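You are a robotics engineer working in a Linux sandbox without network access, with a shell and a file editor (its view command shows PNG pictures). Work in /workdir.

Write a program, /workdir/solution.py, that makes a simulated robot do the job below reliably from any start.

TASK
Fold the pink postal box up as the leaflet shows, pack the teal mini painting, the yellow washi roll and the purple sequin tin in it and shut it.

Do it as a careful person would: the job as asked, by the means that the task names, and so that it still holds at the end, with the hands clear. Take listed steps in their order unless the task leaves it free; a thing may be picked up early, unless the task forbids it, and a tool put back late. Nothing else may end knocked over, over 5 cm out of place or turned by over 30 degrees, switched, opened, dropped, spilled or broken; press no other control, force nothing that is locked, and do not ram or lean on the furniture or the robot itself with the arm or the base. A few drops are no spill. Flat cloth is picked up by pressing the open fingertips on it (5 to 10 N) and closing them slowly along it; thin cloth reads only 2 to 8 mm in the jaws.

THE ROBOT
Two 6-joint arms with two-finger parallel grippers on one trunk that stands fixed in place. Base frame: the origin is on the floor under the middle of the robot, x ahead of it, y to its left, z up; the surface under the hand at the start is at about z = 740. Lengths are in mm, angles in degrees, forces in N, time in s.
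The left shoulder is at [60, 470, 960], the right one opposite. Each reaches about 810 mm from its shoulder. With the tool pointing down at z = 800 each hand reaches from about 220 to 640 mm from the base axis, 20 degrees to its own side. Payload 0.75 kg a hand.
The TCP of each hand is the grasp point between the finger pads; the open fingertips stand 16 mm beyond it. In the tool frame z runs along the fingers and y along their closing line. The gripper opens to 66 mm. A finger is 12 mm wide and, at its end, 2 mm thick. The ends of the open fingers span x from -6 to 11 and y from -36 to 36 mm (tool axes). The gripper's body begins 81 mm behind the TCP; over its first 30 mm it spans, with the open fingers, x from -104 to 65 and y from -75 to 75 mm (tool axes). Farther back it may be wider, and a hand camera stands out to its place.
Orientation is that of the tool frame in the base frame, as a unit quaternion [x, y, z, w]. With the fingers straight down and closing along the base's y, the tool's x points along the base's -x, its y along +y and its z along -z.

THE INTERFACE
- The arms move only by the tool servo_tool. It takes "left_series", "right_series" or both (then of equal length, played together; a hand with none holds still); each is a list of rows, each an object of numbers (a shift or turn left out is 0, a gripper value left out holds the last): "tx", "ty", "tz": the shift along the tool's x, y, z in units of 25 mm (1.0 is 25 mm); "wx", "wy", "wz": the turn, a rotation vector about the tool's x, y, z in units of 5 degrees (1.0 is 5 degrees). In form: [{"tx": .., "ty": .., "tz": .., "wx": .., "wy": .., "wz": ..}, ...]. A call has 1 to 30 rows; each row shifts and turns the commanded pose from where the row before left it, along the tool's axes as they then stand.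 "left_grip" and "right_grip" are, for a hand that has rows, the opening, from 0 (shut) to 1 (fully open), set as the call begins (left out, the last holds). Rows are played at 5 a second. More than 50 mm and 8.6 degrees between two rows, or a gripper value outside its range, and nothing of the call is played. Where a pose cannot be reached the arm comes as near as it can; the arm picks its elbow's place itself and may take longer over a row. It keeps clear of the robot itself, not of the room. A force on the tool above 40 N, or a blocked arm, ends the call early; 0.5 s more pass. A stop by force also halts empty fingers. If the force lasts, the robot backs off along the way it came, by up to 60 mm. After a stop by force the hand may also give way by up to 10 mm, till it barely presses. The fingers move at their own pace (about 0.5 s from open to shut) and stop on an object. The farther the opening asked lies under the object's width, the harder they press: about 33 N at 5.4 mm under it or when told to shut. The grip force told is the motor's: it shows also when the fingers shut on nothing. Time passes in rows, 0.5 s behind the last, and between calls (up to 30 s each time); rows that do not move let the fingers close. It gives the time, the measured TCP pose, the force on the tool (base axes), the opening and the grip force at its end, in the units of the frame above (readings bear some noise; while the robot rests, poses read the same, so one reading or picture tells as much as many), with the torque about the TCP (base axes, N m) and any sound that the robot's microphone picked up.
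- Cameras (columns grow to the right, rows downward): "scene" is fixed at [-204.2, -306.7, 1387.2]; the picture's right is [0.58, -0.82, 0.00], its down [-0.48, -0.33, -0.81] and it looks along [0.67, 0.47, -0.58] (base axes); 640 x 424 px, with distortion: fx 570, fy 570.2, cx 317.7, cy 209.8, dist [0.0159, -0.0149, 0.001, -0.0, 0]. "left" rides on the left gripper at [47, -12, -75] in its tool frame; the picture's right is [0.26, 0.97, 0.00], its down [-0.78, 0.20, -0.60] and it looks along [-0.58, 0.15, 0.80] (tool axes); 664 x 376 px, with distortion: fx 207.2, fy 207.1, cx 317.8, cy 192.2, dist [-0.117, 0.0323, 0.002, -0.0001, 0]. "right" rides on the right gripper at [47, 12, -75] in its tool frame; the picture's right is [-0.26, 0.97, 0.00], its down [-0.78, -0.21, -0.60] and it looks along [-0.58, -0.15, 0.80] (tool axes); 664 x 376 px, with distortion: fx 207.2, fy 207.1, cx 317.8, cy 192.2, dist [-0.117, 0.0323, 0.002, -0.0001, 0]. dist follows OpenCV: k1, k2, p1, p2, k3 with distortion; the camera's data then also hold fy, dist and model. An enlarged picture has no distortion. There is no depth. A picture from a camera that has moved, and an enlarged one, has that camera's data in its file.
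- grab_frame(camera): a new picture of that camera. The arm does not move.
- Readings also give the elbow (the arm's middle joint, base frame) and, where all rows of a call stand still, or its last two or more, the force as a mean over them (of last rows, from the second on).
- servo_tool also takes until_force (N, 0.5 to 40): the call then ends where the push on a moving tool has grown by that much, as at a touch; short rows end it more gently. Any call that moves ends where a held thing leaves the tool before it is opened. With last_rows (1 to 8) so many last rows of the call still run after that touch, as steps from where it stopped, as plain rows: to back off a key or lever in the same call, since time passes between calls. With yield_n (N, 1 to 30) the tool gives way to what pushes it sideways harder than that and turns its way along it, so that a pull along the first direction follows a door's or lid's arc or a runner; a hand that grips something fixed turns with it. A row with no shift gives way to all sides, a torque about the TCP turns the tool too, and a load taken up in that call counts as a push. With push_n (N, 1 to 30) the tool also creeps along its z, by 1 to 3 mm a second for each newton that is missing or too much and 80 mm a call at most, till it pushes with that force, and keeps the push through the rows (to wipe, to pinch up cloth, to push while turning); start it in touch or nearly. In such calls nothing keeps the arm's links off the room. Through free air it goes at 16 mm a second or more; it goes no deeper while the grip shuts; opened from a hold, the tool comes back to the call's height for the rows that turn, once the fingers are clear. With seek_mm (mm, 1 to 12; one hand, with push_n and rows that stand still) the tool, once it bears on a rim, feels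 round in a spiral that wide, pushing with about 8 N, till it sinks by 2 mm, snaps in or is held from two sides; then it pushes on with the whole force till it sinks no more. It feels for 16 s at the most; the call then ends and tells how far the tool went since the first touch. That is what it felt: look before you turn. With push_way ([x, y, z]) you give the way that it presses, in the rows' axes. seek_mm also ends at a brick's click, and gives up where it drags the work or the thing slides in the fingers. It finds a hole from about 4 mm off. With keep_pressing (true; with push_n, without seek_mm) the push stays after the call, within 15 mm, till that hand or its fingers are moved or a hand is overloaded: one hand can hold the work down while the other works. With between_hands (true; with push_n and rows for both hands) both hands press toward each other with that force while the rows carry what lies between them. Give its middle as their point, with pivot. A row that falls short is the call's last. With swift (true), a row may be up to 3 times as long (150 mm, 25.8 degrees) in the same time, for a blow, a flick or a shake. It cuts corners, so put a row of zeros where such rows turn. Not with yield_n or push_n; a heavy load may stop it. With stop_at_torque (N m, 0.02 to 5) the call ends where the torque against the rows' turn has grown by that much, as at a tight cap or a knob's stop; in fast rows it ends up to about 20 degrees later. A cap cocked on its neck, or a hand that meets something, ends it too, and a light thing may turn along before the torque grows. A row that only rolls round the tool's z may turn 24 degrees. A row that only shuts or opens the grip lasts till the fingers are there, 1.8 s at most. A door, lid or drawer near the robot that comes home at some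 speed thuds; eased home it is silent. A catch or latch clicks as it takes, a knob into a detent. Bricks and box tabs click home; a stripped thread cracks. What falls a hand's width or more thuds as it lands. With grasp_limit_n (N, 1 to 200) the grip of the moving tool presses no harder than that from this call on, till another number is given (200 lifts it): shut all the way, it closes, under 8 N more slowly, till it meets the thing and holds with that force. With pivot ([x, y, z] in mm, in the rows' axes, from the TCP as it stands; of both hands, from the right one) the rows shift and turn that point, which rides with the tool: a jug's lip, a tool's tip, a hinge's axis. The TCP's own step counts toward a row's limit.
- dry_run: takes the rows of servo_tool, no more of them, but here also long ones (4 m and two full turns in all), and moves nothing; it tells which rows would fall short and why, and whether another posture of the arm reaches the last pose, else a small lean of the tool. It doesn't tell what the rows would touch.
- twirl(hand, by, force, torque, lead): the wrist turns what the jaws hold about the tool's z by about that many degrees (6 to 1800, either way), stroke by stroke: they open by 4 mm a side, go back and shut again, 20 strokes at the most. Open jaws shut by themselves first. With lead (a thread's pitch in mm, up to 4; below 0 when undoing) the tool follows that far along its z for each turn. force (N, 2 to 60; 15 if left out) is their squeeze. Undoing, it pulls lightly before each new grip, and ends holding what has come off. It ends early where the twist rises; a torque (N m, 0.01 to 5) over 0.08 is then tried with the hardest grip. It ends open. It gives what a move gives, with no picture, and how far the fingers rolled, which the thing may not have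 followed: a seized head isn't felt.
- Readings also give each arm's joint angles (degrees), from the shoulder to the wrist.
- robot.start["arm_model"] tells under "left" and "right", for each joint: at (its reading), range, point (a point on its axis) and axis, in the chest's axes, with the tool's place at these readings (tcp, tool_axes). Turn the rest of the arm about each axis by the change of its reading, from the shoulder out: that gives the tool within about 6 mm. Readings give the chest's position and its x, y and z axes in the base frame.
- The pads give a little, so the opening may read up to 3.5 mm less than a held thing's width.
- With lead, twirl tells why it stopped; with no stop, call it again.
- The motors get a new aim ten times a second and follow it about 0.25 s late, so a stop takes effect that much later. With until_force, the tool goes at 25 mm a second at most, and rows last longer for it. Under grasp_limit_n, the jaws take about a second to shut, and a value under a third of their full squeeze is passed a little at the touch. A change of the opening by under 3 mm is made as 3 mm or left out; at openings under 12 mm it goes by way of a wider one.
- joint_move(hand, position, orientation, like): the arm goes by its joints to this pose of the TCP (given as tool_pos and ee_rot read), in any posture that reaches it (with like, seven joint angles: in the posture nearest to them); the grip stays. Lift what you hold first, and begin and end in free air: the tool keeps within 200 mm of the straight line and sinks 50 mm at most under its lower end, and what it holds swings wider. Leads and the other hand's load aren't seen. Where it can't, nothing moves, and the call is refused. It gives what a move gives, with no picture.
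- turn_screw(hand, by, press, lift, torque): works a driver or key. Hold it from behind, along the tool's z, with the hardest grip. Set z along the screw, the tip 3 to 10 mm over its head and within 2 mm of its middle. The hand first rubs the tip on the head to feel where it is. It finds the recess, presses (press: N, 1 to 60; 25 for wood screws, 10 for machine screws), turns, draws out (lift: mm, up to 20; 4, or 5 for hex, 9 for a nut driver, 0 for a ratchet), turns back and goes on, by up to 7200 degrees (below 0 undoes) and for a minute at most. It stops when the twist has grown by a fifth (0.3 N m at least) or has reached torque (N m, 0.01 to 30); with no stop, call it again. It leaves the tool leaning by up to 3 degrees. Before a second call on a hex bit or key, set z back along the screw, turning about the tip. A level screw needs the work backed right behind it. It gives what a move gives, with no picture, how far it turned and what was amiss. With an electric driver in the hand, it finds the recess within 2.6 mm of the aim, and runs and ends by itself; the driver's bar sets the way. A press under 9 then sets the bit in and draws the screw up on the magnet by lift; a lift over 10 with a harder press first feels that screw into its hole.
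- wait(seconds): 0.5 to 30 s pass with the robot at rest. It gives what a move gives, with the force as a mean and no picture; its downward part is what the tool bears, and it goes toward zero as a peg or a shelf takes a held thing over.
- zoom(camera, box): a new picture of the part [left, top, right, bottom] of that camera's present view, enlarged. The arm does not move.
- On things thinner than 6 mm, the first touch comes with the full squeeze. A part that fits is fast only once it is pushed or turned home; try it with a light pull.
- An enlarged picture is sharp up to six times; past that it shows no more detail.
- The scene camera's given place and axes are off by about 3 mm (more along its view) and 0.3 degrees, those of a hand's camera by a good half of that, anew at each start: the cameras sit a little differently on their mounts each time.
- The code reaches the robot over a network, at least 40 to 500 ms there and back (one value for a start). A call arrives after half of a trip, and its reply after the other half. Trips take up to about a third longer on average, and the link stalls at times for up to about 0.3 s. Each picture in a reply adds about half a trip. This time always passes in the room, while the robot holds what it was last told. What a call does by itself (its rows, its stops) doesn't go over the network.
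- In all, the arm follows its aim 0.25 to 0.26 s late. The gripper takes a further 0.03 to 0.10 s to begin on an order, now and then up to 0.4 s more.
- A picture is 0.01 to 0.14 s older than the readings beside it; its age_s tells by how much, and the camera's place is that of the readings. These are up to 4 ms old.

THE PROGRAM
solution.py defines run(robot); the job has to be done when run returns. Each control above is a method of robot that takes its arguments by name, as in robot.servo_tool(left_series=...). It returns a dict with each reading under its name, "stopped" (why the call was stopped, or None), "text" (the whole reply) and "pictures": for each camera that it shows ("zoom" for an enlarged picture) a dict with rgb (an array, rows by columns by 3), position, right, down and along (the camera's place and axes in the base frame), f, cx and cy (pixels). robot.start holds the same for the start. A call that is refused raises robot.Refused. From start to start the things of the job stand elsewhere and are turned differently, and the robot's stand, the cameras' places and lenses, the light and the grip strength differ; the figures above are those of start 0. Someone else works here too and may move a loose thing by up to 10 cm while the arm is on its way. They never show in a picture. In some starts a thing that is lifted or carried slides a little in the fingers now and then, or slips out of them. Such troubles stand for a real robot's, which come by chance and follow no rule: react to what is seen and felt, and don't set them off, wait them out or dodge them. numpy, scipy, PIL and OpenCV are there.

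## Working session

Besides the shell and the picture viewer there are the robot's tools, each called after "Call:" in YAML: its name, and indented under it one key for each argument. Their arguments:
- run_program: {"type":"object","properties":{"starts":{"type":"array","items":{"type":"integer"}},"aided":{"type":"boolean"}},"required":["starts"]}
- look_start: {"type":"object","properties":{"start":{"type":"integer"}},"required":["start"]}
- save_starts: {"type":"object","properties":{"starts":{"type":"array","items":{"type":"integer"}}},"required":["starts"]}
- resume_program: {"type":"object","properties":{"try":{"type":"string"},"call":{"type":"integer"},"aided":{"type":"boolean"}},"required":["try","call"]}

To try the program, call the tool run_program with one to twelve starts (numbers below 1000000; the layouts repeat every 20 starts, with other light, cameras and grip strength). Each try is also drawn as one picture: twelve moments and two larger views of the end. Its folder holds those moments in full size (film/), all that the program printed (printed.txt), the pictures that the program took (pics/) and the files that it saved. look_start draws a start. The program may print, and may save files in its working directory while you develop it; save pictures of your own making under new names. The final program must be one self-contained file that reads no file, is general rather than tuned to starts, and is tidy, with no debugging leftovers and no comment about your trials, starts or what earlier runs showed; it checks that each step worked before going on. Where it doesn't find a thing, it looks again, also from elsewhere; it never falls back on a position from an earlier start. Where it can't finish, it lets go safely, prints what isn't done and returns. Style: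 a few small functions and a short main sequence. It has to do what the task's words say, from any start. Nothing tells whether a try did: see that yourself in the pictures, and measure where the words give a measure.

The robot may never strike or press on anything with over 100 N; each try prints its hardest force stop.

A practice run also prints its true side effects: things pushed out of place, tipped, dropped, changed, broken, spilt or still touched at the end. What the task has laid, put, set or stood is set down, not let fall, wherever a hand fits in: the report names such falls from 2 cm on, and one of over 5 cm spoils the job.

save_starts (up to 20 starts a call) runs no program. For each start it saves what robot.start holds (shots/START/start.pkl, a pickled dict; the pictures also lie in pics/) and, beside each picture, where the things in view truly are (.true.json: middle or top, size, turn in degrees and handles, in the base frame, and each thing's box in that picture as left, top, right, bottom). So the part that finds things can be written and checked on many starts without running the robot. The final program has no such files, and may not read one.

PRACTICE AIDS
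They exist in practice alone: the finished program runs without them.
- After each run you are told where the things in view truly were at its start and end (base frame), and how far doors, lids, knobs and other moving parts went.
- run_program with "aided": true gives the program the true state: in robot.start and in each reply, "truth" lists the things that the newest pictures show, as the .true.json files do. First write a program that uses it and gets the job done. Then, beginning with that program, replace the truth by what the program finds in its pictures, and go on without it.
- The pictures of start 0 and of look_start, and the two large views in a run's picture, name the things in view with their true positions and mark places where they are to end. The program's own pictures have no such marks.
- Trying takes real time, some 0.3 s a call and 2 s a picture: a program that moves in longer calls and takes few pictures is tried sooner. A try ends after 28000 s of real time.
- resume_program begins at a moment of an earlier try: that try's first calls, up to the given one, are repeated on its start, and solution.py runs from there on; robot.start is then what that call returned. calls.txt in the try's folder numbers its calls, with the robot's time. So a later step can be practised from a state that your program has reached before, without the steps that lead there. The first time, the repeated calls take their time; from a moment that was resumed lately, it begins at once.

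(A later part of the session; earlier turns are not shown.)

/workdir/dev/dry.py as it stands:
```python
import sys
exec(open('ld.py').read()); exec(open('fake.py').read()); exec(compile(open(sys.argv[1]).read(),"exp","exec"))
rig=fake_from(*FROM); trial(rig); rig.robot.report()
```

```bash
cd /workdir/src && cat i_lid.py m_main.py
```

```text
# ----------------------------------------------------------------- the lid

def front_grip(box):
    return box.pinch("front", (0, -98, 5), (sin(22), cos(22), 0))


def wing_grip(box, side):
    s = SIGN[side]
    return box.pinch(side + " wing", (113 * s, 218), (-s * sin(20), -cos(20), 0), s)


def flap_grip(box):
    return box.pinch("flap", (0, 302), (-sin(12), -cos(12), 0), -1)


def take_front(rig, x, *loose):
    """The right hand takes the front wall and turns the box till its lid points at x, where the left one has room."""
    if np.linalg.norm(rig.pose("right")[0] - front_grip(rig.box)[0]) > 20:
        look_over(rig, *loose)
        take(rig, "right", front_grip(rig.box), 840, "the front wall", 10, 36)
    wall = rig.box.at((0, -63, 0))
    yaw = np.clip((wall[0] - x) / 7.5, -10, 10)
    rig.box = Box((*(wall + Rz(yaw) @ V(0, 63, 0))[:2], yaw), rig.box.angles)
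    rig.move("right", front_grip(rig.box), swing=1.5)
    look_over(rig, *loose)


def bend(rig, grips, angles, step):
    """Folds the box to these angles with the hands that hold it."""
    states = rig.box.toward(angles, step)
    rig.play({hand: [grip(box) for box in states] for hand, grip in grips.items()})
    rig.box = states[-1]


def tuck_ears(rig):
    """Nudges both back ears inward, so that the back wall does not catch on them."""
    def behind(y, z=46):
        return rig.box.pose((0, y, z), closing(X, 0, -28), (-6, 0, 0))

    rig.travel("left", behind(95, 70), 900, width=50)
    rig.move("left", behind(85), behind(55), behind(80), behind(100, 90), step=8)


def fold_back(rig):
    """The right hand tips the tray, so that the left one can take the lid by a wing and bring the back wall up."""
    def wing(box):
        return wing_grip(box, "near")

    take_front(rig, 410, "back")
    if rig.box.angles["back"] < 20:
        tuck_ears(rig)
        rig.travel("left", rig.box.pose((0, 190, 160), closing(X)))
        bend(rig, {"right": front_grip}, {"floor": 30}, 4)
        look(rig, "floor")
    take(rig, "left", wing(rig.box), 980, "the near wing")
    bend(rig, {"right": front_grip, "left": wing}, {"floor": 0, "back": 88, "lid": 4}, 4)
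    rig.wait(5)
    bend(rig, {"left": wing}, {"back": 40, "lid": 0}, 4)
    release(rig, "left")


def fold_wing(rig, side):
    """Rolls a wing far over the lid, so that it springs back to square."""
    def wing(box):
        return wing_grip(box, side)

    name = side + " wing"
    take_front(rig, 410 if side == "near" else min(390, rig.home.spot[0] + 15), "back", "lid", name)
    for over, seconds in ((158, 10), (162, 20), (165, 30)):
        take(rig, "left", wing(rig.box), 980, "the " + name)
        bend(rig, {"left": wing}, {"back": 32, "lid": 0}, 4)
        bend(rig, {"left": wing}, {name: over}, 7)
        rig.wait(seconds)
        bend(rig, {"left": wing}, {name: 92}, 8)
        release(rig, "left")
        look_over(rig, "back", "lid", "flap", name)
        if rig.box.angles[name] > 86:
            return
    raise Failed("the %s does not stay up" % name)


def fold_flap(rig):
    take_front(rig, 390, "back", "lid", "flap")
    take(rig, "left", flap_grip(rig.box), 960, "the flap")
    for back, lid, flap in ((15, 10, 60), (3, 6, 137), (15, 10, 75), (35, 2, 70)):
        bend(rig, {"left": flap_grip}, {"back": back, "lid": lid, "flap": flap}, 4)
    release(rig, "left")
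    release(rig, "right", 30)
    rig.park("right")
    look_over(rig, "back", "lid", "flap")
    if rig.box.angles["flap"] < 55:
        raise Failed("the flap does not stay up")


def bring_back(rig):
    """Slides the box back to the left, where it is packed and shut."""
    look_over(rig, "back")
    slide_box(rig, (np.clip(rig.home.spot[0], 360, 400), min(rig.home.spot[1] + 100, 220)))


def front_stop(box, y=-61, z=73):
    return box.pose((0, y, z), closing(-X, 0, -66), (9, 0, 0))


def push_lid(rig, width, *keys, count=6):
    rig.follow("left", [lid_push(rig.box, width, *key) for key in glide(*keys, count=count)], width=width, slips=3)


def lid_push(box, width, back, lid, along, lean, gap=0):
    """The left hand's rear fingertip on the outer face of the lid, this far from its crease."""
    return box.folded({"back": back, "lid": lid}).pose((0, 137.2 + along, -gap), closing(Y, -lean, -12),
                                                       (0, width / 2, 0), "lid")


def raise_lid(rig):
    """Gets under the lid, pushes the back wall upright, and strokes up the lid, which keeps that wall up."""
    back, lid = rig.box.angles["back"], rig.box.angles["lid"]
    behind, lower = (back, lid, 137, 55, 16), np.interp(lid, (10, 25), (0, 48))
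    rig.travel("left", lid_push(rig.box, 0, *behind), 960, width=0)
    push_lid(rig, 0, behind, (back, lid, 110, 55, 14), (max(back, 35), max(lid, 5), 70 - lower, 60, 5),
             (max(back, 76), max(lid, 6), 45 - lower, 68, 0), (91, 0, -6, 68, 0), count=7)
    rig.wait(5)
    push_lid(rig, 0, (91, 0, -6, 68), (91, 30, 10, 60), (91, 40, 35, 50), (91, 42, 60, 45), (91, 44, 85, 45), count=4)


def tuck_flap(rig):
    """The rear finger lowers the lid while the front one draws the flap in behind the front wall."""
    push_lid(rig, OPEN, (91, 44, 85, 45), (91, 44, 88, 45), (90, 48, 93, 8))
    push_lid(rig, 60, (90, 48, 93, 8), (89, 51, 85, 0), count=4)
    push_lid(rig, 52, (89, 51, 85, 0), (88, 54, 64, 0), (89, 62, 63, -3), (89, 71, 70, 0))
    if rig.pose("left")[0][2] > lid_push(rig.box, 52, 89, 71, 70, 0)[0][2] + 9:
        raise Failed("the flap did not go in")


def shut_lid(rig):
    """The left hand swings the lid over and tucks the flap in, while the right one holds the front wall down."""
    look_over(rig, "back", "lid", "flap")
    hold_down(rig, front_stop(rig.box), 8, 60)
    if rig.box.angles["back"] + rig.box.angles["lid"] < 40:
        tuck_ears(rig)
    raise_lid(rig)
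    tuck_flap(rig)
    rig.move("right", front_stop(rig.box, -66, 80), front_stop(rig.box, -150, 100))
    push_lid(rig, OPEN, (89, 71, 70, 0), (90, 72, 70, 30), (90, 92, 85, 30), count=8)
    rig.box = rig.box.folded({"back": 89, "lid": 91, "flap": 89})
    rig.park("right")
    look_over(rig, "lid")
    if rig.box.angles["back"] + rig.box.angles["lid"] < 174:
        raise Failed("the lid is not down")


# ------------------------------------------------------------ main sequence

def let_go(rig):
    """Opens both hands a little, draws them back and takes them to their resting poses."""
    for hand, arm in rig.arms.items():
        for _ in range(3):
            with contextlib.suppress(Failed, rig.robot.Refused):
                if rig.pose(hand)[0][2] < 1000:
                    release(rig, hand, max(arm.width + 6, 24))
                rig.park(hand, 960, grasp_limit_n=FIRM)
                break


def attempt(rig, step, *details):
    """Runs a step, from a fresh look again where it fails; tells whether it worked."""
    for _ in range(4):
        try:
            step(rig, *details)
            return True
        except (Failed, rig.robot.Refused) as trouble:
            print("%s: %s" % (" ".join((step.__name__, *details)), trouble))
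            let_go(rig)
    return False


def start_sides(rig):
    for side in ("far", "near") if rig.home.spot[0] < 385 else ("near", "far"):
        start_side(rig, side)


STEPS = [(get_bearings,), (start_sides,), (crease_side, "near"), (crease_side, "far"),
         (fold_ear, "near", "front"), (fold_ear, "far", "front"), (fold_ear, "far", "back"), (fold_ear, "near", "back"),
         (raise_front,), (bring_forward,), (roll_front,), (fold_back,), (fold_wing, "near"), (fold_wing, "far"),
         (fold_flap,), (bring_back,), *((pack, name) for name in THINGS), (shut_lid,)]


def run(robot):
    rig = Rig(robot)
    for number, step in enumerate(STEPS):
        if not attempt(rig, *step):
            print("Not done:", ", ".join(" ".join((work.__name__, *details)) for work, *details in STEPS[number:]))
            return
    let_go(rig)
    print("The box is folded, packed and shut.")
```

```bash
cd /workdir/src && cat e_see.py f_cal.py
```

```text
# ---------------------------------------------------------------- pictures

def colour_maps(rgb):
    """Per-pixel measures: 'card' (1 on pink, -1 on all else, 0 on the robot), 'rose' and a mask for each thing."""
    r, g, b = cv2.GaussianBlur(rgb.astype(np.float32), (0, 0), 0.7).transpose(2, 0, 1) + 4
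    red, blue, total = np.log(r / g), np.log(b / g), r + g + b
    pink = (red + blue > 0.12) & (red > 0.08) & (blue < red) & (blue > -0.15) & (r - g > 12)
    dark = cv2.morphologyEx(((total < 200) & ~pink).astype(np.uint8), cv2.MORPH_OPEN, np.ones((6, 6)))
    robot = cv2.dilate(dark, np.ones((3, 3))) > 0
    maps = {"card": np.where(robot, 0, 2.0 * pink - 1), "rose": np.where(robot, np.nan, r + b - 2 * g),
            "teal mini painting": (red < -0.3) & (np.abs(blue) < 0.25) & (g - r > 12),
            "yellow washi roll": (blue < -0.5) & (red > -0.1) & (red < -0.45 * blue) & (g - b > 20),
            "purple sequin tin": (blue > 0.27) & (red > 0.1) & (blue > red) & (b - g > 14)}
    return {name: values.astype(np.float32) for name, values in maps.items()}


class View:
    """A picture with its camera's pose."""

    def __init__(self, data):
        self.rgb, self.maps = data["rgb"], colour_maps(data["rgb"])
        self.place = V(*data["position"])
        self.axes = np.column_stack([data["right"], data["down"], data["along"]])
        self.focal, self.centre = V(data["f"], data.get("fy") or data["f"]), V(data["cx"], data["cy"])
        self.dist = np.zeros(5) if data.get("dist") is None else V(*data["dist"])

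    def at(self, place, axes):
        """The same picture with another pose of the camera."""
        other = copy.copy(self)
        other.place, other.axes = place, axes
        return other

    def nudged(self, x):
        return self.at(self.place + x[:3], turn(x[3:6]) @ self.axes)

    def project(self, points):
        """Pixels of points; NaN for points far outside the field of view."""
        d = (np.asarray(points, float) - self.place) @ self.axes
        depth = np.where(np.linalg.norm(d, axis=-1) < 2.6 * d[..., 2], d[..., 2], np.nan)
        x, y = d[..., 0] / depth, d[..., 1] / depth
        k1, k2, p1, p2, k3 = self.dist
        r2 = x * x + y * y
        gain = 1 + r2 * (k1 + r2 * (k2 + r2 * k3))
        return self.centre + self.focal * np.stack([x * gain + 2 * p1 * x * y + p2 * (r2 + 2 * x * x),
                                                    y * gain + p1 * (r2 + 2 * y * y) + 2 * p2 * x * y], -1)

    def rays(self, pixels):
        flat = cv2.undistortPoints(((pixels - self.centre) / self.focal)[:, None], np.eye(3), self.dist)[:, 0]
        return np.column_stack([flat, np.ones(len(flat))]) @ self.axes.T

    def blocked(self, rays, balls):
        offsets = balls[:, :3] - self.place
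        along = rays @ offsets.T / np.linalg.norm(rays, axis=1)[:, None]
        return np.any((along > 0) & (np.sum(offsets ** 2, axis=1) - along ** 2 < balls[:, 3] ** 2), axis=1)

    def without(self, balls):
        """Marks what is not pink behind these balls as unknown."""
        rows, columns = self.rgb.shape[:2]
        hidden = self.blocked(self.rays(grid(range(2, rows, 4), range(2, columns, 4))[:, ::-1]), balls)
        hidden = cv2.resize(hidden.reshape(len(range(2, rows, 4)), -1).astype(np.uint8), (columns, rows)) > 0
        self.maps["card"][hidden & (self.maps["card"] < 0)] = 0
        return self

    def sample(self, name, pixels):
        """A map's values at these pixels; NaN outside the picture."""
        flat = np.nan_to_num(pixels.reshape(-1, 2), nan=-99).astype(np.float32)
        grid = np.vstack([flat, np.zeros((512 - len(flat) % 512, 2), np.float32)]).reshape(-1, 512, 2)
        values = cv2.remap(self.maps[name], grid[..., 0], grid[..., 1], cv2.INTER_LINEAR, borderValue=np.nan)
        return values.ravel()[:len(flat)].reshape(pixels.shape[:-1])


def grid(*ranges):
    return np.stack(np.meshgrid(*ranges, indexing="ij"), -1).reshape(-1, len(ranges)).astype(float)


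# ---------------------------------------------------------- seeing the box

def free_rim(view, box):
    """Which rim points have no card behind or before them."""
    return ~box.meets(view.place, box.rim(view.place, 6 * RIM_OUT) - view.place)


def rim_edges(view, box, reach):
    """Finds the box's outline within reach pixels of where it should be: (rim numbers, pixels, pixel normals)."""
    here = view.project(box.rim(view.place))
    along = view.project(box.rim(view.place, np.cross(Z, RIM_OUT))) - here
    normal = along[:, ::-1] * V(1, -1) / np.linalg.norm(along, axis=1)[:, None]
    normal *= np.sign(np.sum(normal * (view.project(box.rim(view.place, RIM_OUT)) - here), axis=1))[:, None]
    steps = np.arange(-reach - 2, reach + 2.1, 0.5)
    profile = view.sample("rose", here[:, None] + steps[None, :, None] * normal[:, None])
    fall = np.nan_to_num(profile[:, :-4] - profile[:, 4:])
    peak, row = fall[:, 1:-1].argmax(axis=1) + 1, np.arange(len(here))
    a, b, c = fall[row, peak - 1], fall[row, peak], fall[row, peak + 1]
    found = here + (steps[peak + 2] + 0.25 * (a - c) / np.minimum(a - 2 * b + c, -1e-3))[:, None] * normal
    good = (free_rim(view, box) & (b > 8) & (a > 0) & (c > 0) & (view.sample("card", found - 3 * normal) > 0.5)
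            & (view.sample("card", found + 5 * normal) < -0.5))
    return row[good], found[good], normal[good]


def fit_rim(model, x, spread, noise, reaches=(14, 8, 5, 4, 3, 3)):
    """Fits x, where model(x) gives views and a box, to the box's outline; returns x and its covariance."""
    def misfit(x):
        views, box = model(x)
        return np.nan_to_num(np.concatenate([np.sum((view.project(box.rim(view.place)[rows]) - found) * normal, axis=1)
                                             for view, (rows, found, normal) in zip(views, edges)]))

    for reach in reaches:
        views, box = model(x)
        edges = [rim_edges(view, box, reach) for view in views]
        errors, change = misfit(x), np.zeros(len(x))
        slopes = np.column_stack([(misfit(x + 0.01 * step) - errors) / 0.01 for step in np.eye(len(x))])
        for _ in range(10):
            weighted = slopes.T / (1 + ((errors + slopes @ change) / max(0.6, reach / 6)) ** 2) / noise ** 2
            covariance = np.linalg.inv(weighted @ slopes + np.diag(spread ** -2.0))
            change = -covariance @ (weighted @ errors + x / spread ** 2)
        x = x + change
    if len(errors) < 40 or np.mean(np.abs(misfit(x)) < 0.7 + noise) < 0.65:
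        raise Failed("the box was not found in the pictures")
    return x, covariance


def match_silhouette(views, box, loose):
    """Shifts the box and swings its loose panels till it covers as much pink, and as little else, as it can."""
    pixels = [grid(range(4, view.rgb.shape[1], 9), range(4, view.rgb.shape[0], 9)) for view in views]
    sights = [(view.place, view.rays(p), np.nan_to_num(view.sample("card", p))) for view, p in zip(views, pixels)]
    units = np.diag([1, 1, 0.2] + [0.6] * len(loose))

    def changed(x):
        x = units @ x
        return Box(box.spot + x[:3], {**box.angles, **{name: box.angles[name] + d for name, d in zip(loose, x[3:])}})

    def score(x):
        guess = changed(x)
        return sum(card[guess.meets(eye, rays)].sum() for eye, rays, card in sights) - 0.1 * np.abs(x).sum()

    starts = [V(0, 0, 0, *[(angle - box.angles[name]) / 0.6 for name in loose]) for angle in (0, 52, 90)]
    best = max([np.zeros(len(units))] + starts, key=score)
    for sizes in ((10, 25, 50, 90), (8, 20, 45), (5, 14), (3, 8)):
        for way in np.eye(len(units)):
            best = max([best] + [best + sign * size * way for size in sizes for sign in (1, -1)], key=score)
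    return changed(best)


def fit_box(views, box, loose):
    """The box as a scene view and hand views show it; panels that are not loose are near their expected angles."""
    box = match_silhouette(views, box, loose)
    folds = [10 if name in loose else 0.1 if name == "floor" else 1.5 for name in PANELS]
    doubt = [V(1, 1, 1, 0.03, 0.03, 0.03)] + [V(2, 2, 2, 0.4, 0.4, 0.4)] * (len(views) - 1)

    def model(x):
        shift, swing, *nudges = np.split(x, [3, *range(3 + len(PANELS), len(x), 6)])
        return ([view.nudged(nudge) for view, nudge in zip(views, nudges)],
                Box(box.spot + shift, {name: box.angles[name] + d for name, d in zip(PANELS, swing)}))

    spread = np.concatenate([V(10, 10, 4), folds, *doubt])
    return model(fit_rim(model, np.zeros(len(spread)), spread, 1.5)[0])[1]


def look(rig, *loose):
    """Brings the box's place and its folds up to date from all cameras."""
    around = rig.box.rim(rig.scene.place)[::8, None] + grid((-30, 30), (-30, 30), (0, 30))
    rig.box = fit_box([rig.close_up(around.reshape(-1, 3)), rig.view("left"), rig.view("right")], rig.box, loose)


def look_over(rig, *loose):
    """Looks at the box with the left hand's camera above it."""
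    point = (0, 340, 230) if rig.box.angles["back"] > 10 else (0, 170, 150)
    rig.travel("left", rig.box.pose(point, closing(X)), BOARD_Z + point[2] - 30)
    look(rig, *loose)


# ------------------------------------------------------------- calibration

SURVEY = {"left": [(-70, 200, 110, -90, 10, -10), (20, 150, 80, -20, 15, -80), (30, 40, 80, -30, 20, -20),
                   (-40, -60, 90, -90, 35, -60), (-100, -60, 80, -80, 20, 30), (-110, 60, 100, -120, 30, -100),
                   (-60, 60, 130, -70, 0, 50), (0, -100, 90, -70, 30, 0), (-30, 230, 80, -90, 30, -120)],
          "right": [(-70, -220, 110, 90, 15, 0), (10, -230, 80, 60, 30, 80), (-100, -150, 90, 90, 25, -20),
                    (-30, -150, 90, 90, 45, 120), (-40, -130, 110, 50, 25, 50), (-110, -200, 70, 110, 30, 60),
                    (20, -190, 100, 30, 35, 130), (-30, -80, 80, 80, 35, 10), (-100, 20, 90, 90, 40, 70)]}


def blank_in(view):
    """The flat blank as one view shows it."""
    flat = grid(range(-140, 141, 14), range(-210, 321, 14), [BOARD_Z + CARD])
    spots = grid(range(200, 700, 10), range(-250, 600, 10), [0])
    pink = np.nansum(view.sample("card", view.project(spots[:, None] + flat[panel_at(flat) >= 0])), axis=1)
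    rough = match_silhouette([view], Box(spots[pink.argmax()]), ()).spot
    return Box(rough + fit_rim(lambda x: ([view], Box(rough + x)), np.zeros(3), V(30, 30, 10), 0.7, (6, 4, 3))[0])


def camera_fix(view, blank):
    """The shift and turn that put a hand camera where the blank's rim shows it to be, and their covariance."""
    inside, outside = (blank.rim(view.place, gap * RIM_OUT)[free_rim(view, blank)] for gap in (-8, 8))

    def score(x):
        guess = view.nudged(x)
        return np.sum((view.sample("card", guess.project(inside)) > 0) & (view.sample("card", guess.project(outside)) < 0))

    start = max((np.r_[0, 0, 0, view.axes @ spin] for spin in grid(range(-8, 9), range(-8, 9), (-4, 0, 4))), key=score)
    return fit_rim(lambda x: ([view.nudged(x)], blank), start, V(30, 30, 30, 10, 10, 10), 0.5)


def find_box(rig):
    """Finds the flat blank and fits the scene camera's pose to it."""
    for hand in rig.arms:
        rig.swing(hand, rig.rest[hand])
    rig.scene_error = np.zeros(6)
    scene = rig.view("scene")
    blank = blank_in(scene)
    close = rig.close_up(blank.at(grid((-150, 150), (-220, 330), [0])))
    rig.scene_error = fit_rim(lambda x: ([scene.nudged(x), close.nudged(x)], blank), np.zeros(6),
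                              V(3, 3, 3, 0.3, 0.3, 0.3), 1.0, (4, 3))[0]
    rig.box = rig.home = blank


def calibrate(rig, hand):
    """Looks at the blank from several postures and works out where the hand truly is."""
    arm, sightings = rig.arms[hand], []
    for x, y, z, heading, tilt, spin in SURVEY[hand]:
        tip, R = rig.box.at((x, y, z)), pointing(heading, tilt, spin)
        nearer = unit((SHOULDER[hand] - tip) * V(1, 1, 0))
        poses = [(np.maximum(tip, (310, -np.inf, 0)) + distance * nearer, R) for distance in range(0, 120, 10)]
        for pose in [p for p in poses if arm.margin([p]) > 14 and arm.joints_for(p)[4] > 15][:1]:
            rig.travel(hand, pose, 0, width=OPEN)
            told = rig.picture(hand)
            with contextlib.suppress(Failed):
                fix, covariance = camera_fix(arm.true_view(told), rig.box)
                sightings.append((arm.q, told, arm.true_view(told).nudged(fix), covariance))
                if len(sightings) == 2:
                    arm.calibrate(sightings)
    if len(sightings) < 5 or arm.calibrate(sightings) > 3:
        arm.error = ERROR_MEAN.copy()
        raise Failed("the %s hand's pictures of the blank do not agree" % hand)
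    rig.park(hand, 950)


def get_bearings(rig):
    find_box(rig)
    for hand in rig.arms:
        calibrate(rig, hand)
```

```bash
cd /workdir/src && cat g_things.py j_pack.py; cat relook.py ld.py dbg.py
```

```text
# ------------------------------------------------------- seeing the things

# Width between the jaws and length of each thing; those with equal measures are round.
THINGS = {"teal mini painting": (50, 70), "yellow washi roll": (42, 42), "purple sequin tin": (39, 39)}
THING_HEIGHT = 16.0


def is_round(name):
    return len(set(THINGS[name])) == 1


def coloured_corners(name, place):
    """The corners of the coloured part of a thing whose middle and yaw are place; of the painting, its face."""
    corners = (V(*[(cos(a), sin(a), z) for a, z in grid(range(0, 360, 15), (-1, 1))]) if is_round(name)
               else grid((-0.97, 0.97), (-0.97, 0.97), [1]))
    return corners * V(*THINGS[name], THING_HEIGHT) / 2 @ Rz(place[3]).T + place[:3]


def spot_thing(rig, views, name):
    """A thing's rough middle on the table, or None."""
    xs, ys = range(190, 720, 3), range(int(rig.home.spot[1]) - 570, int(rig.home.spot[1]) + 420, 3)
    ground = grid(xs, ys, [BOARD_Z + 12])
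    top = np.max([np.nan_to_num(view.sample(name, view.project(ground))) for view in views], axis=0).reshape(len(xs), -1)
    score = cv2.GaussianBlur(top, (0, 0), 6) - 2 * cv2.GaussianBlur(top, (0, 0), 22)
    return V(*ground[score.argmax(), :2], BOARD_Z + THING_HEIGHT / 2) if score.max() > 0.13 else None


def spot_things(rig, names):
    """The things' rough middles; the hands look about for those that the scene camera does not show."""
    views, lookouts = [rig.view("scene")], [("right", 300, -150), ("right", 400, -60), ("right", 270, -300),
                                            ("left", 280, 200), ("left", 380, 60), ("left", 330, 400)]
    while True:
        middles = {name: spot_thing(rig, views, name) for name in names}
        missing = [name for name in names if middles[name] is None]
        if not missing:
            return middles
        if not lookouts:
            raise Failed("the %s was not found" % missing[0])
        hand, x, y = lookouts.pop(0)
        rig.travel(hand, (V(x, y, 1000), closing(Y)), 1000, width=OPEN)
        views.append(rig.view(hand))
        rig.park(hand)


def fit_thing(view, name, middle):
    """A thing's middle and yaw, from the extent of its colour in all directions of a close view."""
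    ways = V(*[(cos(a), sin(a)) for a in range(0, 360, 10)]).T
    mask = cv2.morphologyEx(view.maps[name].astype(np.uint8), cv2.MORPH_CLOSE, np.ones((9, 9)))
    count, labels, stats, centres = cv2.connectedComponentsWithStats(cv2.morphologyEx(mask, cv2.MORPH_OPEN, np.ones((3, 3))))
    rays = view.rays(np.nan_to_num(centres))
    reach = (middle[2] - view.place[2]) / rays[:, 2]
    spots = view.place + reach[:, None] * rays
    near = (np.linalg.norm(spots - middle, axis=1) < 70) & (np.arange(count) > 0)
    areas = near * stats[:, cv2.CC_STAT_AREA] * (reach / view.focal[0]) ** 2
    if areas.max() < 500:
        raise Failed("the %s is not where it was" % name)
    extent = (np.argwhere(labels == areas.argmax())[:, ::-1] @ ways).max(axis=0) + 0.5

    def misfit(place):
        outline = (view.project(coloured_corners(name, place)) @ ways).max(axis=0)
        return np.nan_to_num(np.r_[outline - extent, [(place[2] - middle[2]) / 4] * 8], nan=99)

    fits = [least_squares(misfit, V(*spots[areas.argmax()], yaw), loss="soft_l1") for yaw in (0, 45, 90, 135)]
    return min(fits, key=lambda fit: fit.cost).x


# ----------------------------------------------------------------- packing

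# Where each thing is set down in the box, and the way that the jaws close there.
BERTHS = {"teal mini painting": (-22, 4, Y), "yellow washi roll": (-10, 29, X), "purple sequin tin": (38, 3, Y)}


def hand_room(rig, pose, others=()):
    """How far the open hand stays from the leaflet behind the board, the robot's deck, the tray and other things."""
    balls = hand_balls(pose, OPEN)
    centres, radii = balls[:, :3], balls[:, 3]
    x, _, z = rig.home.local(centres).T
    beside_tray = np.maximum(np.abs(rig.box.local(centres) - (0, 0, 37)) - (74, 68, 37), 0)
    gaps = [(205 + 0.66 * z - x) * 0.83, np.maximum(centres[:, 0] - 185, centres[:, 2] - 835),
            np.linalg.norm(beside_tray, axis=1)]
    gaps += [np.linalg.norm(centres - middle, axis=1) - max(THINGS[name]) * 0.55 for name, middle in others]
    return np.min(gaps - radii)


def nearer_hand(middle):
    reach = {hand: np.linalg.norm((middle - SHOULDER[hand])[:2]) for hand in SHOULDER}
    return "left" if reach["left"] < max(560, reach["right"]) else "right"


def heading_to(hand, point):
    return np.degrees(np.arctan2(*(point[:2] - SHOULDER[hand][:2])[::-1]))


def measure_thing(rig, hand, name, middle):
    """A thing's middle and yaw, from a view by the hand that will take it."""
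    outward = heading_to(hand, middle)
    for tilt, swerve in sorted(grid((0, 12, 24, 36), range(-120, 121, 20)), key=lambda option: np.abs(option).sum()):
        pose = drawn_back((middle, pointing(outward, tilt, outward + swerve)), 110)
        if rig.arms[hand].margin([pose]) > 12 and hand_room(rig, pose) > 12:
            rig.travel(hand, pose, 920, width=OPEN)
            return fit_thing(rig.view(hand), name, middle)
    raise Failed("the %s is out of reach" % name)


def best_grasp(rig, hand, name, place, others):
    """The most upright grasp of a thing that the hand reaches and has room for."""
    outward, best = heading_to(hand, place), (-np.inf, None)
    spins = range(0, 360, 15) if is_round(name) else (place[3] - 90, place[3] + 90)
    for tilt, spin in grid(range(0, 37, 4), spins):
        R = pointing(outward, tilt, spin)
        pose = place[:3] + 4 * R[:, 2], R
        margin, room = rig.arms[hand].margin([pose, raised(pose, 50)]), hand_room(rig, pose, others)
        if margin > 8 and room > -5:
            best = max(best, (min(margin, 30) / 5 + min(room, 15) - tilt - 100 * abs(R[2, 1]), pose), key=lambda b: b[0])
    if best[1] is None:
        raise Failed("the %s cannot be grasped where it lies" % name)
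    return best[1]


def aim_at(rig, hand, name, middle, others):
    """Hovers over a thing till two views in a row agree on where it lies; returns the grasp."""
    place = measure_thing(rig, hand, name, middle)
    for _ in range(3):
        grasp = best_grasp(rig, hand, name, place, others)
        rig.travel(hand, drawn_back(grasp, 60), 830)
        before, place = place, fit_thing(rig.view(hand), name, V(*place[:2], middle[2]))
        shift, spin = place[:3] - before[:3], 0 if is_round(name) else (place[3] - before[3] + 90) % 180 - 90
        if np.linalg.norm(shift) < 12 and abs(spin) < 10:
            return grasp[0] + shift, Rz(spin) @ grasp[1]
    raise Failed("the %s does not lie still" % name)


def carry(rig, hand, name, grasp, goal, height):
    """Picks a thing up and sets it down with the hand at goal."""
    width = THINGS[name][0]
    rig.move(hand, drawn_back(grasp, 25), grasp, step=10)
    rig.grip(hand, 0, grasp_limit_n=15)
    rig.check_width(hand, width - 10, width + 5, "the " + name)
    rig.travel(hand, (V(*goal[0][:2], height), goal[1]), height)
    held = drawn_back(rig.pose(hand), 4)[0]
    goal = goal[0] + (held - fit_thing(rig.view(hand), name, held)[:3]) * V(1, 1, 0), goal[1]
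    rig.move(hand, raised(goal, 12))
    rig.check_width(hand, width - 10, width + 5, "the " + name)
    rig.follow(hand, [raised(goal, 7), raised(goal, 3), goal, goal], press=[0, 0, 1, 3])
    rig.grip(hand, width + 6, grasp_limit_n=FIRM)
    rig.move(hand, raised(goal, 24), step=8)


def handover_pose(rig, hand, grasp, others):
    """Where a hand can set a thing down, tilted as it took it, for the left hand to take it upright."""
    def merit(pose):
        return min(rig.arms[hand].margin([pose, raised(pose, 50)]), hand_room(rig, pose, others),
                   rig.arms["left"].margin([raised((pose[0], closing(X)), 50)]),
                   *(np.linalg.norm(pose[0] - middle) - 70 for _, middle in others))

    xs = range(max(280, int(rig.home.spot[0]) - 135), 420, 20)
    pose = max(((V(x, y, BOARD_Z + 4), Rz(spin) @ grasp[1]) for x, y, spin in grid(xs, range(-20, 81, 20), range(-30, 91, 30))),
               key=merit)
    if merit(pose) < 0:
        raise Failed("there is no room to pass a thing on")
    return pose


def berth_pose(rig, name):
    x, y, way = BERTHS[name]
    return rig.box.pose((x, y, CARD + 4), closing(way))


def is_packed(rig, name):
    """Looks into the tray from above."""
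    rig.travel("left", rig.box.pose((-65, 0, 150), closing(Y)), 900, width=OPEN)
    middle = spot_thing(rig, [rig.view("left")], name)
    return middle is not None and np.all(np.abs(rig.box.local(middle)[:2]) < (65, 58))


def push_aside(rig, name):
    """Pushes a thing that has just been set down toward the front wall, to make room."""
    x, y, way = BERTHS[name]
    edge = THINGS[name][0] / 2 + 6
    rig.grip("left", 0)
    keys = (y + edge + 5, 30, 14), (y + edge + 5, 9, 14), (edge - 23, 9, 4), (edge - 17, 30, 4)
    rig.move("left", *(rig.box.pose((x, *point), closing(way, lean)) for *point, lean in keys), step=6)


def pack(rig, name):
    """Puts a thing into the box; one that the left hand cannot take upright is first brought nearer."""
    look_over(rig, "back")
    for passed_on in range(3):
        middles = spot_things(rig, [other for other in THINGS if other not in rig.packed])
        middle, others = middles.pop(name), list(middles.items())
        if np.all(np.abs(rig.box.local(middle)[:2]) < (65, 58)):
            break
        hand = "left" if passed_on else nearer_hand(middle)
        grasp = aim_at(rig, hand, name, middle, others)
        if hand == "left" and grasp[1][2, 2] < -0.995:
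            carry(rig, hand, name, grasp, berth_pose(rig, name), BOARD_Z + 92)
            if name == "teal mini painting":
                push_aside(rig, name)
            break
        carry(rig, hand, name, grasp, handover_pose(rig, hand, grasp, others), BOARD_Z + 36)
        rig.park(hand, 830)
    if not is_packed(rig, name):
        raise Failed("the %s is not in the box" % name)
    rig.packed.add(name)
exec(open('/workdir/src/ld.py').read())
def views_of(L):
    out=[]
    for d in L["views"]:
        v=View.__new__(View); v.__dict__.update(d); v.rgb=cv2.imdecode(d["rgb"],1); v.maps=colour_maps(v.rgb)
        hid=np.unpackbits(d["hidden"])[:v.rgb.shape[0]*v.rgb.shape[1]].reshape(v.rgb.shape[:2])>0
        v.maps["card"][hid & (v.maps["card"]<0)]=0; out.append(v)
    return out
def looks(run): return pickle.load(open('/workdir/runs/%s/looks.pkl'%run,'rb'))
def overlay(v,*boxes):
    im=np.ascontiguousarray(v.rgb[...,::-1])
    for b,c in zip(boxes,((0,255,0),(255,0,0),(0,255,255))):
        for p in v.project(b.rim(v.place)):
            if np.all(np.isfinite(p)) and np.abs(p).max()<3000: cv2.circle(im,(int(p[0]),int(p[1])),1,c,-1)
    return im
import glob, pickle, json, time, sys, os
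for _f in sorted(glob.glob('/workdir/src/[a-m]_*.py')): exec(compile(open(_f).read(), _f, "exec"))
np.set_printoptions(precision=1, suppress=True, linewidth=200)
def true_things(s,cam="scene"):
    d=json.load(open(glob.glob('/workdir/shots/%d/pics/*%s.true.json'%(s,cam))[0])); return {t["name"]:t for t in (d if isinstance(d,list) else d['things'])}
def shot(s): return pickle.load(open('/workdir/shots/%d/start.pkl'%s,'rb'))
def tile(ims,n,w=480):
    ims=[cv2.resize(i,(w,int(w*.62)),interpolation=cv2.INTER_AREA) for i in ims]; ims+=[ims[0]*0]*(-len(ims)%n)
    return np.vstack([np.hstack(ims[i:i+n]) for i in range(0,len(ims),n)])
def painted(v):
    im=np.ascontiguousarray(v.rgb[...,::-1])//2
    im[v.maps["card"]>0]=(200,120,255); im[v.maps["card"]==0]=0
    for n,c in (("teal mini painting",(255,255,0)),("yellow washi roll",(0,255,255)),("purple sequin tin",(255,0,90))): im[v.maps[n]>0]=c
    return im


# ======================================================== development hooks
import pickle, json, os, time, signal, sys, traceback
np.set_printoptions(precision=1, suppress=True, linewidth=200)
T0 = time.time(); FROM = None; UNTIL = 99; TRIES = 2; VERBOSE = False
def watchdog():
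    def stop(*a): raise SystemExit("watchdog: 60 s of computing without a call")
    try: signal.signal(signal.SIGVTALRM, stop); signal.setitimer(signal.ITIMER_VIRTUAL, 60)
    except ValueError: pass
TRUE_NAME = {"near side": "left side", "far side": "right side", "near front ear": "left front ear", "far front ear": "right front ear", "near back ear": "left back ear",
             "far back ear": "right back ear", "front": "front wall", "top": "wall top", "inner": "inner wall", "back": "back wall", "lid": "lid", "flap": "lid flap",
             "near wing": "left lid wing", "far wing": "right lid wing"}
SHORT = dict(zip(TRUE_NAME, "Sn Sf efn eff ebn ebf F T I B L fl wn wf".split()))
LOG = []
def log(*a, show=False):
    line = " ".join(map(str, a)); LOG.append(line)
    if show or VERBOSE: print(line)
class Spy:
    def __init__(s, robot, n=0, T=None):
        s.r = robot; s.n = n; s.T = T or {}; s.start = robot.start; s.Refused = robot.Refused; s.see(robot.start); s.last = {}
    def see(s, r):
        t = r.get("truth") or []; s.fresh = set()
        for t in (t if isinstance(t, list) else t.get("things", [])):
            k = t["name"].replace("pink postal box", "").strip() or "box"; s.T[k] = t; s.fresh.add(k)
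        if "lid" in s.fresh and "back wall" not in s.fresh and "back wall" in s.T and s.T["box"]["tilt"] < 3:
            d = np.array(s.T["lid"]["pivot"]) - s.T["box"]["centre"]; s.T["back wall"]["now"] = np.degrees(np.arctan2(d[2], np.hypot(*d[:2]) - 66.5)); s.fresh.add("back wall")
    def changes(s):
        if "box" not in s.T: return ""
        b = s.T["box"]; now = {"box": V(*b["centre"], b["yaw"], b["tilt"])}
        now.update({SHORT[k]: V(s.T[t]["now"]) for k, t in TRUE_NAME.items() if t in s.fresh})
        now.update({n.split()[-1]: V(*s.T[n]["centre"], s.T[n]["yaw"], s.T[n]["tilt"]) for n in THINGS if n in s.fresh})
        out = {k: v for k, v in now.items() if k not in s.last or np.abs(v - s.last[k]).max() > 1.9}; s.last.update(out)
        return " ".join("%s=%s" % (k, ",".join("%.0f" % a for a in v)) for k, v in out.items())
    def __getattr__(s, name):
        def call(**kw):
            s.n += 1
            if time.time() - T0 > 3300 or s.n > 2500: raise SystemExit("watchdog: too long")
            watchdog()
            r = getattr(s.r, name)(**kw); s.see(r)
            if name in ("grab_frame", "zoom"): return r
            f = [f for f in traceback.extract_stack()[:-1] if f.name not in ("play", "follow", "move", "grip", "wait", "swing", "bend", "release", "take", "travel", "hold_down", "park")][-1]
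            hands = [h for h in SHOULDER if h + "_series" in kw]; extra = ""
            for h in hands:
                extra += " %s w%.1f f%s" % (h[0].upper(), r[h + "_width"], ",".join("%.0f" % a for a in r[h + "_contact_force"]))
                if h in AIM:
                    a = copy.copy(s.rig.arms[h]); a.read(r); e = a.true_pose()[0] - AIM[h][0]
                    if 3 < np.abs(e).max() and len(kw[h + "_series"]) < 30: extra += " e" + ",".join("%.0f" % a for a in e)
            heard = [l for l in r["text"].split("\n") if l.startswith("heard")]
            log("[%d] %s:%d%s | %s" % (s.n, f.name, f.lineno, extra, s.changes()), *heard, *([r["stopped"][:70]] if r["stopped"] else []))
            return r
        return call
AIM = {}
_play = Rig.play
def play(self, paths, *a, **k):
    AIM.update({h: p[-1] for h, p in paths.items()}); return _play(self, paths, *a, **k)
Rig.play = play
def true_box(rig):
    sp = rig.robot; T = sp.T
    angles = {k: T[t]["now"] for k, t in TRUE_NAME.items() if t in T}
    if T["box"]["tilt"] > 8: angles["floor"] = T["box"]["tilt"]
    def res(x):
        b = Box(x, angles); r = list(b.at((0, 0, 1.5), "floor")[:2] - T["box"]["centre"][:2]) + [x[2] - T["box"]["yaw"]]
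        for k, t in TRUE_NAME.items():
            if t in sp.fresh and k in ("front", "top", "inner", "lid", "flap", "near side", "far side"):
                r += list(b.at((*PANELS[k][1], 1.5), k)[:2] - T[t]["pivot"][:2])
        return r
    x = least_squares(res, V(*T["box"]["centre"][:2], T["box"]["yaw"])).x
    if "true0" not in rig.__dict__: rig.true0 = x
    return Box((*to_own(rig, V(*x[:2], 0))[:2], x[2] + rig.home.spot[2] - rig.true0[2]), angles)
def to_own(rig, p): return rig.home.at(Box(rig.true0).local(V(*p)))
LOOKS = []
def thin(v):
    v = copy.copy(v); v.hidden = np.packbits(v.maps["card"] == 0); v.maps = None; v.rgb = cv2.imencode(".png", v.rgb)[1]; return v.__dict__
_fit_box = fit_box
def fit_box(views, box, loose):
    rig = RIG[0]; true = true_box(rig) if "box" in rig.robot.T else None
    LOOKS.append(dict(n=rig.robot.n, views=[thin(v) for v in views], box=(box.spot, box.angles), loose=loose, true=true and (true.spot, true.angles), fresh=rig.robot.fresh))
    got = _fit_box(views, box, loose)
    if true: log("[%d]   LOOK" % rig.robot.n, got.spot, "err", got.spot - true.spot, " ".join("%s=%.0f(%+.0f)" % (SHORT.get(k, k), a, a - true.angles[k]) for k, a in got.angles.items() if k in loose or abs(a - true.angles[k]) > 5))
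    else: log("[%d]   LOOK" % rig.robot.n, got.spot, " ".join("%s=%.0f" % (SHORT.get(k, k), got.angles[k]) for k in loose))
    return got
_fit_thing = fit_thing
def fit_thing(view, name, middle):
    views = [view]
    rig = RIG[0]; t = rig.robot.T.get(name); true = t and V(*to_own(rig, t["centre"]), t["yaw"])
    LOOKS.append(dict(n=rig.robot.n, views=[thin(v) for v in views], name=name, middle=middle, true=true))
    got = _fit_thing(view, name, middle)
    log("[%d]   THING" % rig.robot.n, name, got, *([] if not t else ["err", got[:3] - true[:3], round((got[3] - true[3] + 90) % 180 - 90)])); return got
_spot = spot_things
def spot_things(rig, names):
    got = _spot(rig, names); T = rig.robot.T
    log("[%d]   SPOT" % rig.robot.n, *("%s %s%s" % (n.split()[-1], m[:2], " err %s" % (m - to_own(rig, T[n]["centre"]))[:2] if n in T else "") for n, m in got.items())); return got
_cal = Arm.calibrate
def cal(self, s):
    r = _cal(self, s)
    if len(s) > 2: log("   CAL", self.name, len(s), "%.2f" % r, self.error[:6], self.error[18:21])
    return r
Arm.calibrate = cal
STATES = {}; RIG = [None]
def state_of(rig):
    pack_ = lambda v: ("box", v.spot, v.angles) if isinstance(v, Box) else v
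    return pickle.dumps({"arms": {h: dict(a.__dict__) for h, a in rig.arms.items()}, "n": rig.robot.n, "clock": rig.reply["clock"], "T": rig.robot.T, "scene": dict(rig.scene.__dict__, maps=None, rgb=rig.scene.rgb[..., :0]),
          "rig": {k: pack_(v) for k, v in rig.__dict__.items() if k not in ("arms", "robot", "reply", "scene")}})
def load(robot, run, step):
    st = pickle.loads(pickle.load(open("/workdir/runs/%s/states.pkl" % run, "rb"))[step])
    rig = Rig.__new__(Rig); rig.robot = Spy(robot, st["n"], st["T"]); rig.arms = {h: Arm(h) for h in SHOULDER}; rig.reply = robot.start; rig.heard = ''
    for h, a in rig.arms.items(): a.__dict__.update(st["arms"][h])
    rig.__dict__.update({k: Box(*v[1:]) if isinstance(v, tuple) and v and isinstance(v[0], str) and v[0] == "box" else v for k, v in st["rig"].items()})
    rig.scene = View.__new__(View); rig.scene.__dict__.update(st["scene"]); rig.rest = {h: rig.rest_pose(h) for h in RESTS}
    return rig
SNAPS = []
def snap(rig, label="", hand=None, r=150):
    v = rig.picture(hand or "scene") if hand or not rig.box else rig.close_up(rig.box.at(grid((-r, r), (-r, r), (0, 120))))
    im = np.ascontiguousarray(v.rgb[..., ::-1]); cv2.putText(im, "%d %s" % (rig.robot.n, label), (5, 22), 0, .7, (0, 255, 255), 2)
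    SNAPS.append(cv2.resize(im, (480, 317), interpolation=cv2.INTER_AREA)); n = 3 if len(SNAPS) <= 9 else 4
    ims = SNAPS + [SNAPS[0] * 0] * (-len(SNAPS) % n)
    cv2.imwrite("sheet.png", np.vstack([np.hstack(ims[i:i + n]) for i in range(0, len(ims), n)]))
def which(robot):
    import glob
    now = {h: Arm(h) for h in SHOULDER}; best = []
    for a in now.values(): a.read(robot.start)
    for f in sorted(glob.glob("/workdir/runs/*/states.pkl"))[-150:]:
        if f.split("/")[-2] < "077": continue
        for k, st in pickle.load(open(f, "rb")).items():
            st = pickle.loads(st); best.append((round(sum(np.abs(st["arms"][h]["q"] - now[h].q).sum() for h in now) + (abs(st["clock"] - robot.start["clock"]) if "clock" in st else 0.3), 2), f.split("/")[-2], k))
    print("resume", sorted(best)[:2]); return min(best)[1:]
def run(robot):
    global FROM
    if FROM is None and robot.start["clock"] > 1: FROM = which(robot)
    rig = RIG[0] = load(robot, *FROM) if FROM else Rig(Spy(robot)); rig.robot.rig = rig; marks = []
    try:
        for k, (step, *details) in enumerate(STEPS):
            if FROM and k < FROM[1]: continue
            STATES[k] = state_of(rig); marks.append("%d:%d" % (k, rig.robot.n))
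            if k >= UNTIL: break
            log("STEP", k, step.__name__, *details, "call", rig.robot.n, "clock", rig.reply["clock"])
            for i in range(TRIES):
                try: step(rig, *details); break
                except (Failed, robot.Refused) as e:
                    f = [f for f in traceback.extract_tb(e.__traceback__) if f.name not in ("play", "follow", "move", "grip", "check_stop", "check_width", "run")]
                    log("FAILED [%d] step" % rig.robot.n, k, *details, "/".join("%s:%d" % (x.name, x.lineno) for x in f), str(e)[:110], show=True); snap(rig, step.__name__); snap(rig, "", "left"); snap(rig, "", "right")
                    if i + 1 < TRIES: let_go(rig)
            else: break
            if k == 0 and "box" in rig.robot.T: true_box(rig)
        else: let_go(rig); snap(rig, "end", r=110); log("DONE", show=True)
    except Exception: print("".join(l[:200] for l in traceback.format_exc().splitlines(True)[-9:] if "^^^" not in l))
    finally:
        pickle.dump(STATES, open("states.pkl", "wb")); pickle.dump(LOOKS, open("looks.pkl", "wb")); open("log.txt", "w").write("\n".join(LOG) + "\n")
        print("steps", *marks, "END call", rig.robot.n, "real %.0f s" % (time.time() - T0))
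```

```bash
cd /workdir/src && cat zfake.py dry.py dryall.sh ed.py lg hist.py; ls /workdir /workdir/tries 2>/dev/null | tail -30
```

```text
"""Offline kinematic stand-in for the robot: joint limits, table, trunk and hand-to-hand clearance."""
import sys, traceback
from scipy.spatial import cKDTree
def cuboid(xr, yr, dr, n=10):
    g = np.array(np.meshgrid(*[np.linspace(a, b, max(2, int(abs(b - a) / n) + 1)) for a, b in (xr, yr, dr)], indexing="ij")).reshape(3, -1).T
    on = np.any([(g[:, i] == r[0]) | (g[:, i] == r[1]) for i, r in enumerate((xr, yr, dr))], axis=0)
    return g[on] * V(1, 1, -1)
BODY = np.vstack([cuboid((-30, 30), (-76, 76), (88, 118)), cuboid((30, 64), (-30, 30), (88, 108)), cuboid((-114, -40), (-30, 30), (112, 155)), cuboid((-33, 33), (-33, 33), (118, 250))])
def hand_cloud(w):
    f = [(x, s * (w / 2 + o), -d) for d in np.arange(0, 88, 6.0) for x in (max(-26, -6 - d * .32), 0, min(26, 9 + d * .28)) for o in (0, min(28, 2 + d * .42)) for s in (1, -1)]
    return np.vstack([f, BODY])
def arm_cloud(h, q, w):
    e, wr, p, R = links(h, q); c = hand_cloud(w) @ R.T + p + TIP * R[:, 2]
    d = unit(wr - e); a = unit(np.cross(d, Z)); b = np.cross(d, a)
    return np.vstack([c, [e + t * (wr - e) + 38 * (cos(k) * a + sin(k) * b) for t in np.linspace(0, 1, 16) for k in range(0, 360, 45)]])
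class FakeRobot:
    Refused = RuntimeError
    def __init__(s, q=None):
        s.q = q or {h: inverse(h, V(*RESTS[h][0]), closing(Y)) for h in SHOULDER}; s.w = dict.fromkeys(SHOULDER, 66.0); s.n = 0; s.cmd = {h: forward(h, s.q[h]) for h in SHOULDER}; s.start = s.reply(); s.log = {}; s.t = 0; s.shut = 2.0
    def reply(s):
        r = {"stopped": None, "text": "heard: click, click"}
        for h in SHOULDER:
            p, R = forward(h, s.q[h]); q = s.q[h] * (V(-1, 1, 1, -1, 1, -1) if h == "left" else 1)
            r.update({h + "_tool_pos": p, h + "_ee_rot": Rotation.from_matrix(R).as_quat(), h + "_joint angles": np.insert(q, 2, 0), h + "_width": s.w[h], h + "_contact_force": [0, 0, 0], h + "_grip_force": 0})
        return r
    def where(s):
        f = [f for f in traceback.extract_stack()[:-2] if f.name not in ("play", "follow", "bend", "take", "release", "hold_down", "move", "travel", "grip", "servo_tool", "joint_move", "<module>", "work", "check", "settle", "call")]
        return "/".join("%s:%d" % (x.name, x.lineno) for x in f[-1:])
    def check(s, before):
        c = {h: arm_cloud(h, s.q[h], s.w[h]) for h in SHOULDER}
        v = {"hands": cKDTree(c["left"]).query(c["right"], distance_upper_bound=60)[0].min() - 12}
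        for h in SHOULDER:
            if np.allclose(before[h], s.q[h]): continue
            m = np.r_[s.q[h] - JOINT_LOW, JOINT_HIGH - s.q[h], s.q[h][2] - 14]
            v["%s j%d" % (h, [1, 2, 3, 4, 5, 6, 1, 2, 3, 4, 5, 6, 3][m.argmin()])] = m.min() - 8
            v[h + " table"] = c[h][60:, 2].min() - 750
            v[h + " jump"] = 30 - np.abs(s.q[h] - before[h]).max()
            v[h + " deck"] = np.maximum(c[h][:, 0] - 185, c[h][:, 2] - 835).min() - 10
            v[h + " leaflet"] = (s.home[0] + 180 + 0.6 * (c[h][:, 2] - 740) - c[h][:, 0]).min(); v[h + " wall"] = s.home[1] + 600 - c[h][:, 1].max()
        bad = {k: x for k, x in v.items() if x < 0}
        if bad:
            at = s.where()
            for k, x in bad.items(): s.log[at, k] = min(x, s.log.get((at, k), 0))
    def servo_tool(s, **k):
        s.n += 1
        for h in SHOULDER:
            if h + "_grip" in k: s.w[h] = max({7: 64, 15: 42}.get(k.get("grasp_limit_n"), 2), 66 * k[h + "_grip"])
        n = max(len(k.get(h + "_series", [])) for h in SHOULDER); s.t += n / 5 + .9
        for i in range(n):
            before = dict(s.q)
            for h in SHOULDER:
                if h + "_series" in k:
                    r = k[h + "_series"][i]; p, R = s.cmd[h]
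                    s.cmd[h] = p + R @ V(*[25 * r.get(a, 0) for a in ("tx", "ty", "tz")]), R @ turn([5 * r.get(a, 0) for a in ("wx", "wy", "wz")])
                    s.q[h] = inverse(h, *s.cmd[h], s.q[h])
            if i % 2 == (n - 1) % 2: s.check(before)
        return s.reply()
    def joint_move(s, hand, position, orientation, like=None):
        s.cmd[hand] = V(*position), Rotation.from_quat(orientation).as_matrix(); s.q[hand] = inverse(hand, *s.cmd[hand]); return s.reply()
    def wait(s, seconds): s.t += seconds; return s.reply()
    def report(s):
        for (at, k), x in s.log.items(): print("   !", at, k, round(x))
        print("   calls", s.n, "time %.0f" % s.t)
exec(open('ld.py').read())
exec(open('zfake.py').read())
Arm.lag = lambda s, q, lean: np.zeros(6)
Arm.learn_lag = lambda s, b: None
STIFFNESS = STIFFNESS * 1e3; ERROR_MEAN=ERROR_MEAN*0
Rig.check_width=lambda *a: None
Rig.picture=Rig.view=lambda *a: None
def look(rig,*loose): pass
def spot_things(rig,names): return {n:W[n][:3].copy() for n in names}
def fit_thing(views,name,middle): return W[name].copy() if middle[2]<765 else V(*middle,0)
def spot_thing(rig,views,name): return W[name][:3]
_carry=carry
def carry(rig,hand,name,grasp,goal,height):
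    _carry(rig,hand,name,grasp,goal,height); d=turn_of(goal[1]@grasp[1].T)[2]; W[name]=V(*goal[0][:2],756,W[name][3]+d)
    INFO.append("%s%s t%.0f/%.0f>%d,%d"%(hand[0].upper(),name[0],np.degrees(np.arccos(-grasp[1][2,2])),np.degrees(np.arcsin(grasp[1][2,1])),*goal[0][:2]))
_rp=way_to_roll
def way_to_roll(rig):
    r=_rp(rig); INFO.append("ears %s roll %s"%(rig.box.spot[:2],V(*r[-1]))); return r
for s in map(int,sys.argv[1:]):
    T=true_things(s); b=T["pink postal box"]; W={n:V(*t["centre"],t["yaw"]) for n in THINGS for t in [T.get(n) or true_things(s,"right").get(n) or true_things(s+20)[n]]}; INFO=[]
    robot=FakeRobot(); robot.home=b["centre"]; robot.start["pictures"]=shot(s)["pictures"]; rig=Rig(robot); rig.box=rig.home=Box((*b["centre"][:2],b["yaw"]))
    for h in RESTS: rig.swing(h,rig.rest[h])
    INFO.append("rest %s %s"%(rig.rest["left"][0],rig.rest["right"][0]))
    try:
        for step,*d in STEPS[1:]: step(rig,*d)
        let_go(rig)
    except Failed as e: INFO.append("FAILED %s %s"%(step.__name__,e))
    print(s,rig.home.spot,*INFO); print("    ","; ".join("%s %s %d"%(at,k,x) for (at,k),x in robot.log.items() if x<-1.5),"| t",int(robot.t))
(python3 dry.py ${1:-0 1 2 3 4 5 6 7 8 9} > /tmp/d1 2>&1 &  python3 dry.py ${2:-10 11 12 13 14 15 16 17 18 19} > /tmp/d2 2>&1; wait); cat /tmp/d1 /tmp/d2
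def sub(f,a,b,n=1):
    s=open(f).read(); assert a in s,(f,a); open(f,'w').write(s.replace(a,b) if n==0 else s.replace(a,b,n))
def cut(f,a,b,new):
    s=open(f).read(); i=s.index(a); j=s.index(b,i) if b else len(s); open(f,'w').write(s[:i]+new+s[j:])
#!/bin/bash
# lg run step [maxlines] : log of a step up to its first failure
awk -v s="^STEP $2 " '$0~s{p=1;print;next} /^STEP/{if(p)exit} p{print} /^FAILED/{if(p&&!ENVIRON["ALL"])exit}' /workdir/runs/$1/log.txt | grep -vE "look_over:|let_go:|spot_things:" | sed -E 's/stopped in row ([0-9]+) \([a-z]+ hand\): the (held|force).*/STOP \1 \2/; s/ \| *$//' | { [ -n "$NOITEM" ] && sed -E 's/ (painting|roll|tin)=[^ ]*//g' || cat; } | cut -c1-190 | head -${3:-60}
import pickle,sys,glob
names={"Sn":"left side","Sf":"right side","efn":"left front ear","eff":"right front ear","ebn":"left back ear","ebf":"right back ear","F":"front wall","T":"wall top","I":"inner wall","B":"back wall","L":"lid","fl":"lid flap","wn":"left lid wing","wf":"right lid wing"}
for n in sys.argv[2].split(","):
  print(n)
  for pat in sys.argv[1].split(","):
    for f in sorted(glob.glob("/workdir/runs/%s*/states.pkl"%pat)):
        S={k:pickle.loads(v) for k,v in pickle.load(open(f,"rb")).items()}
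        lo,hi=map(int,sys.argv[3].split("-"))
        print("  %-14s"%f.split("/")[-2]," ".join("%d:%5.1f"%(k,s["T"][names[n]]["now"]) for k,s in S.items() if lo<=k<=hi and names[n] in s["T"]))
/workdir:
__pycache__
dev
pics
runs
shots
solution.py
src
start0
```

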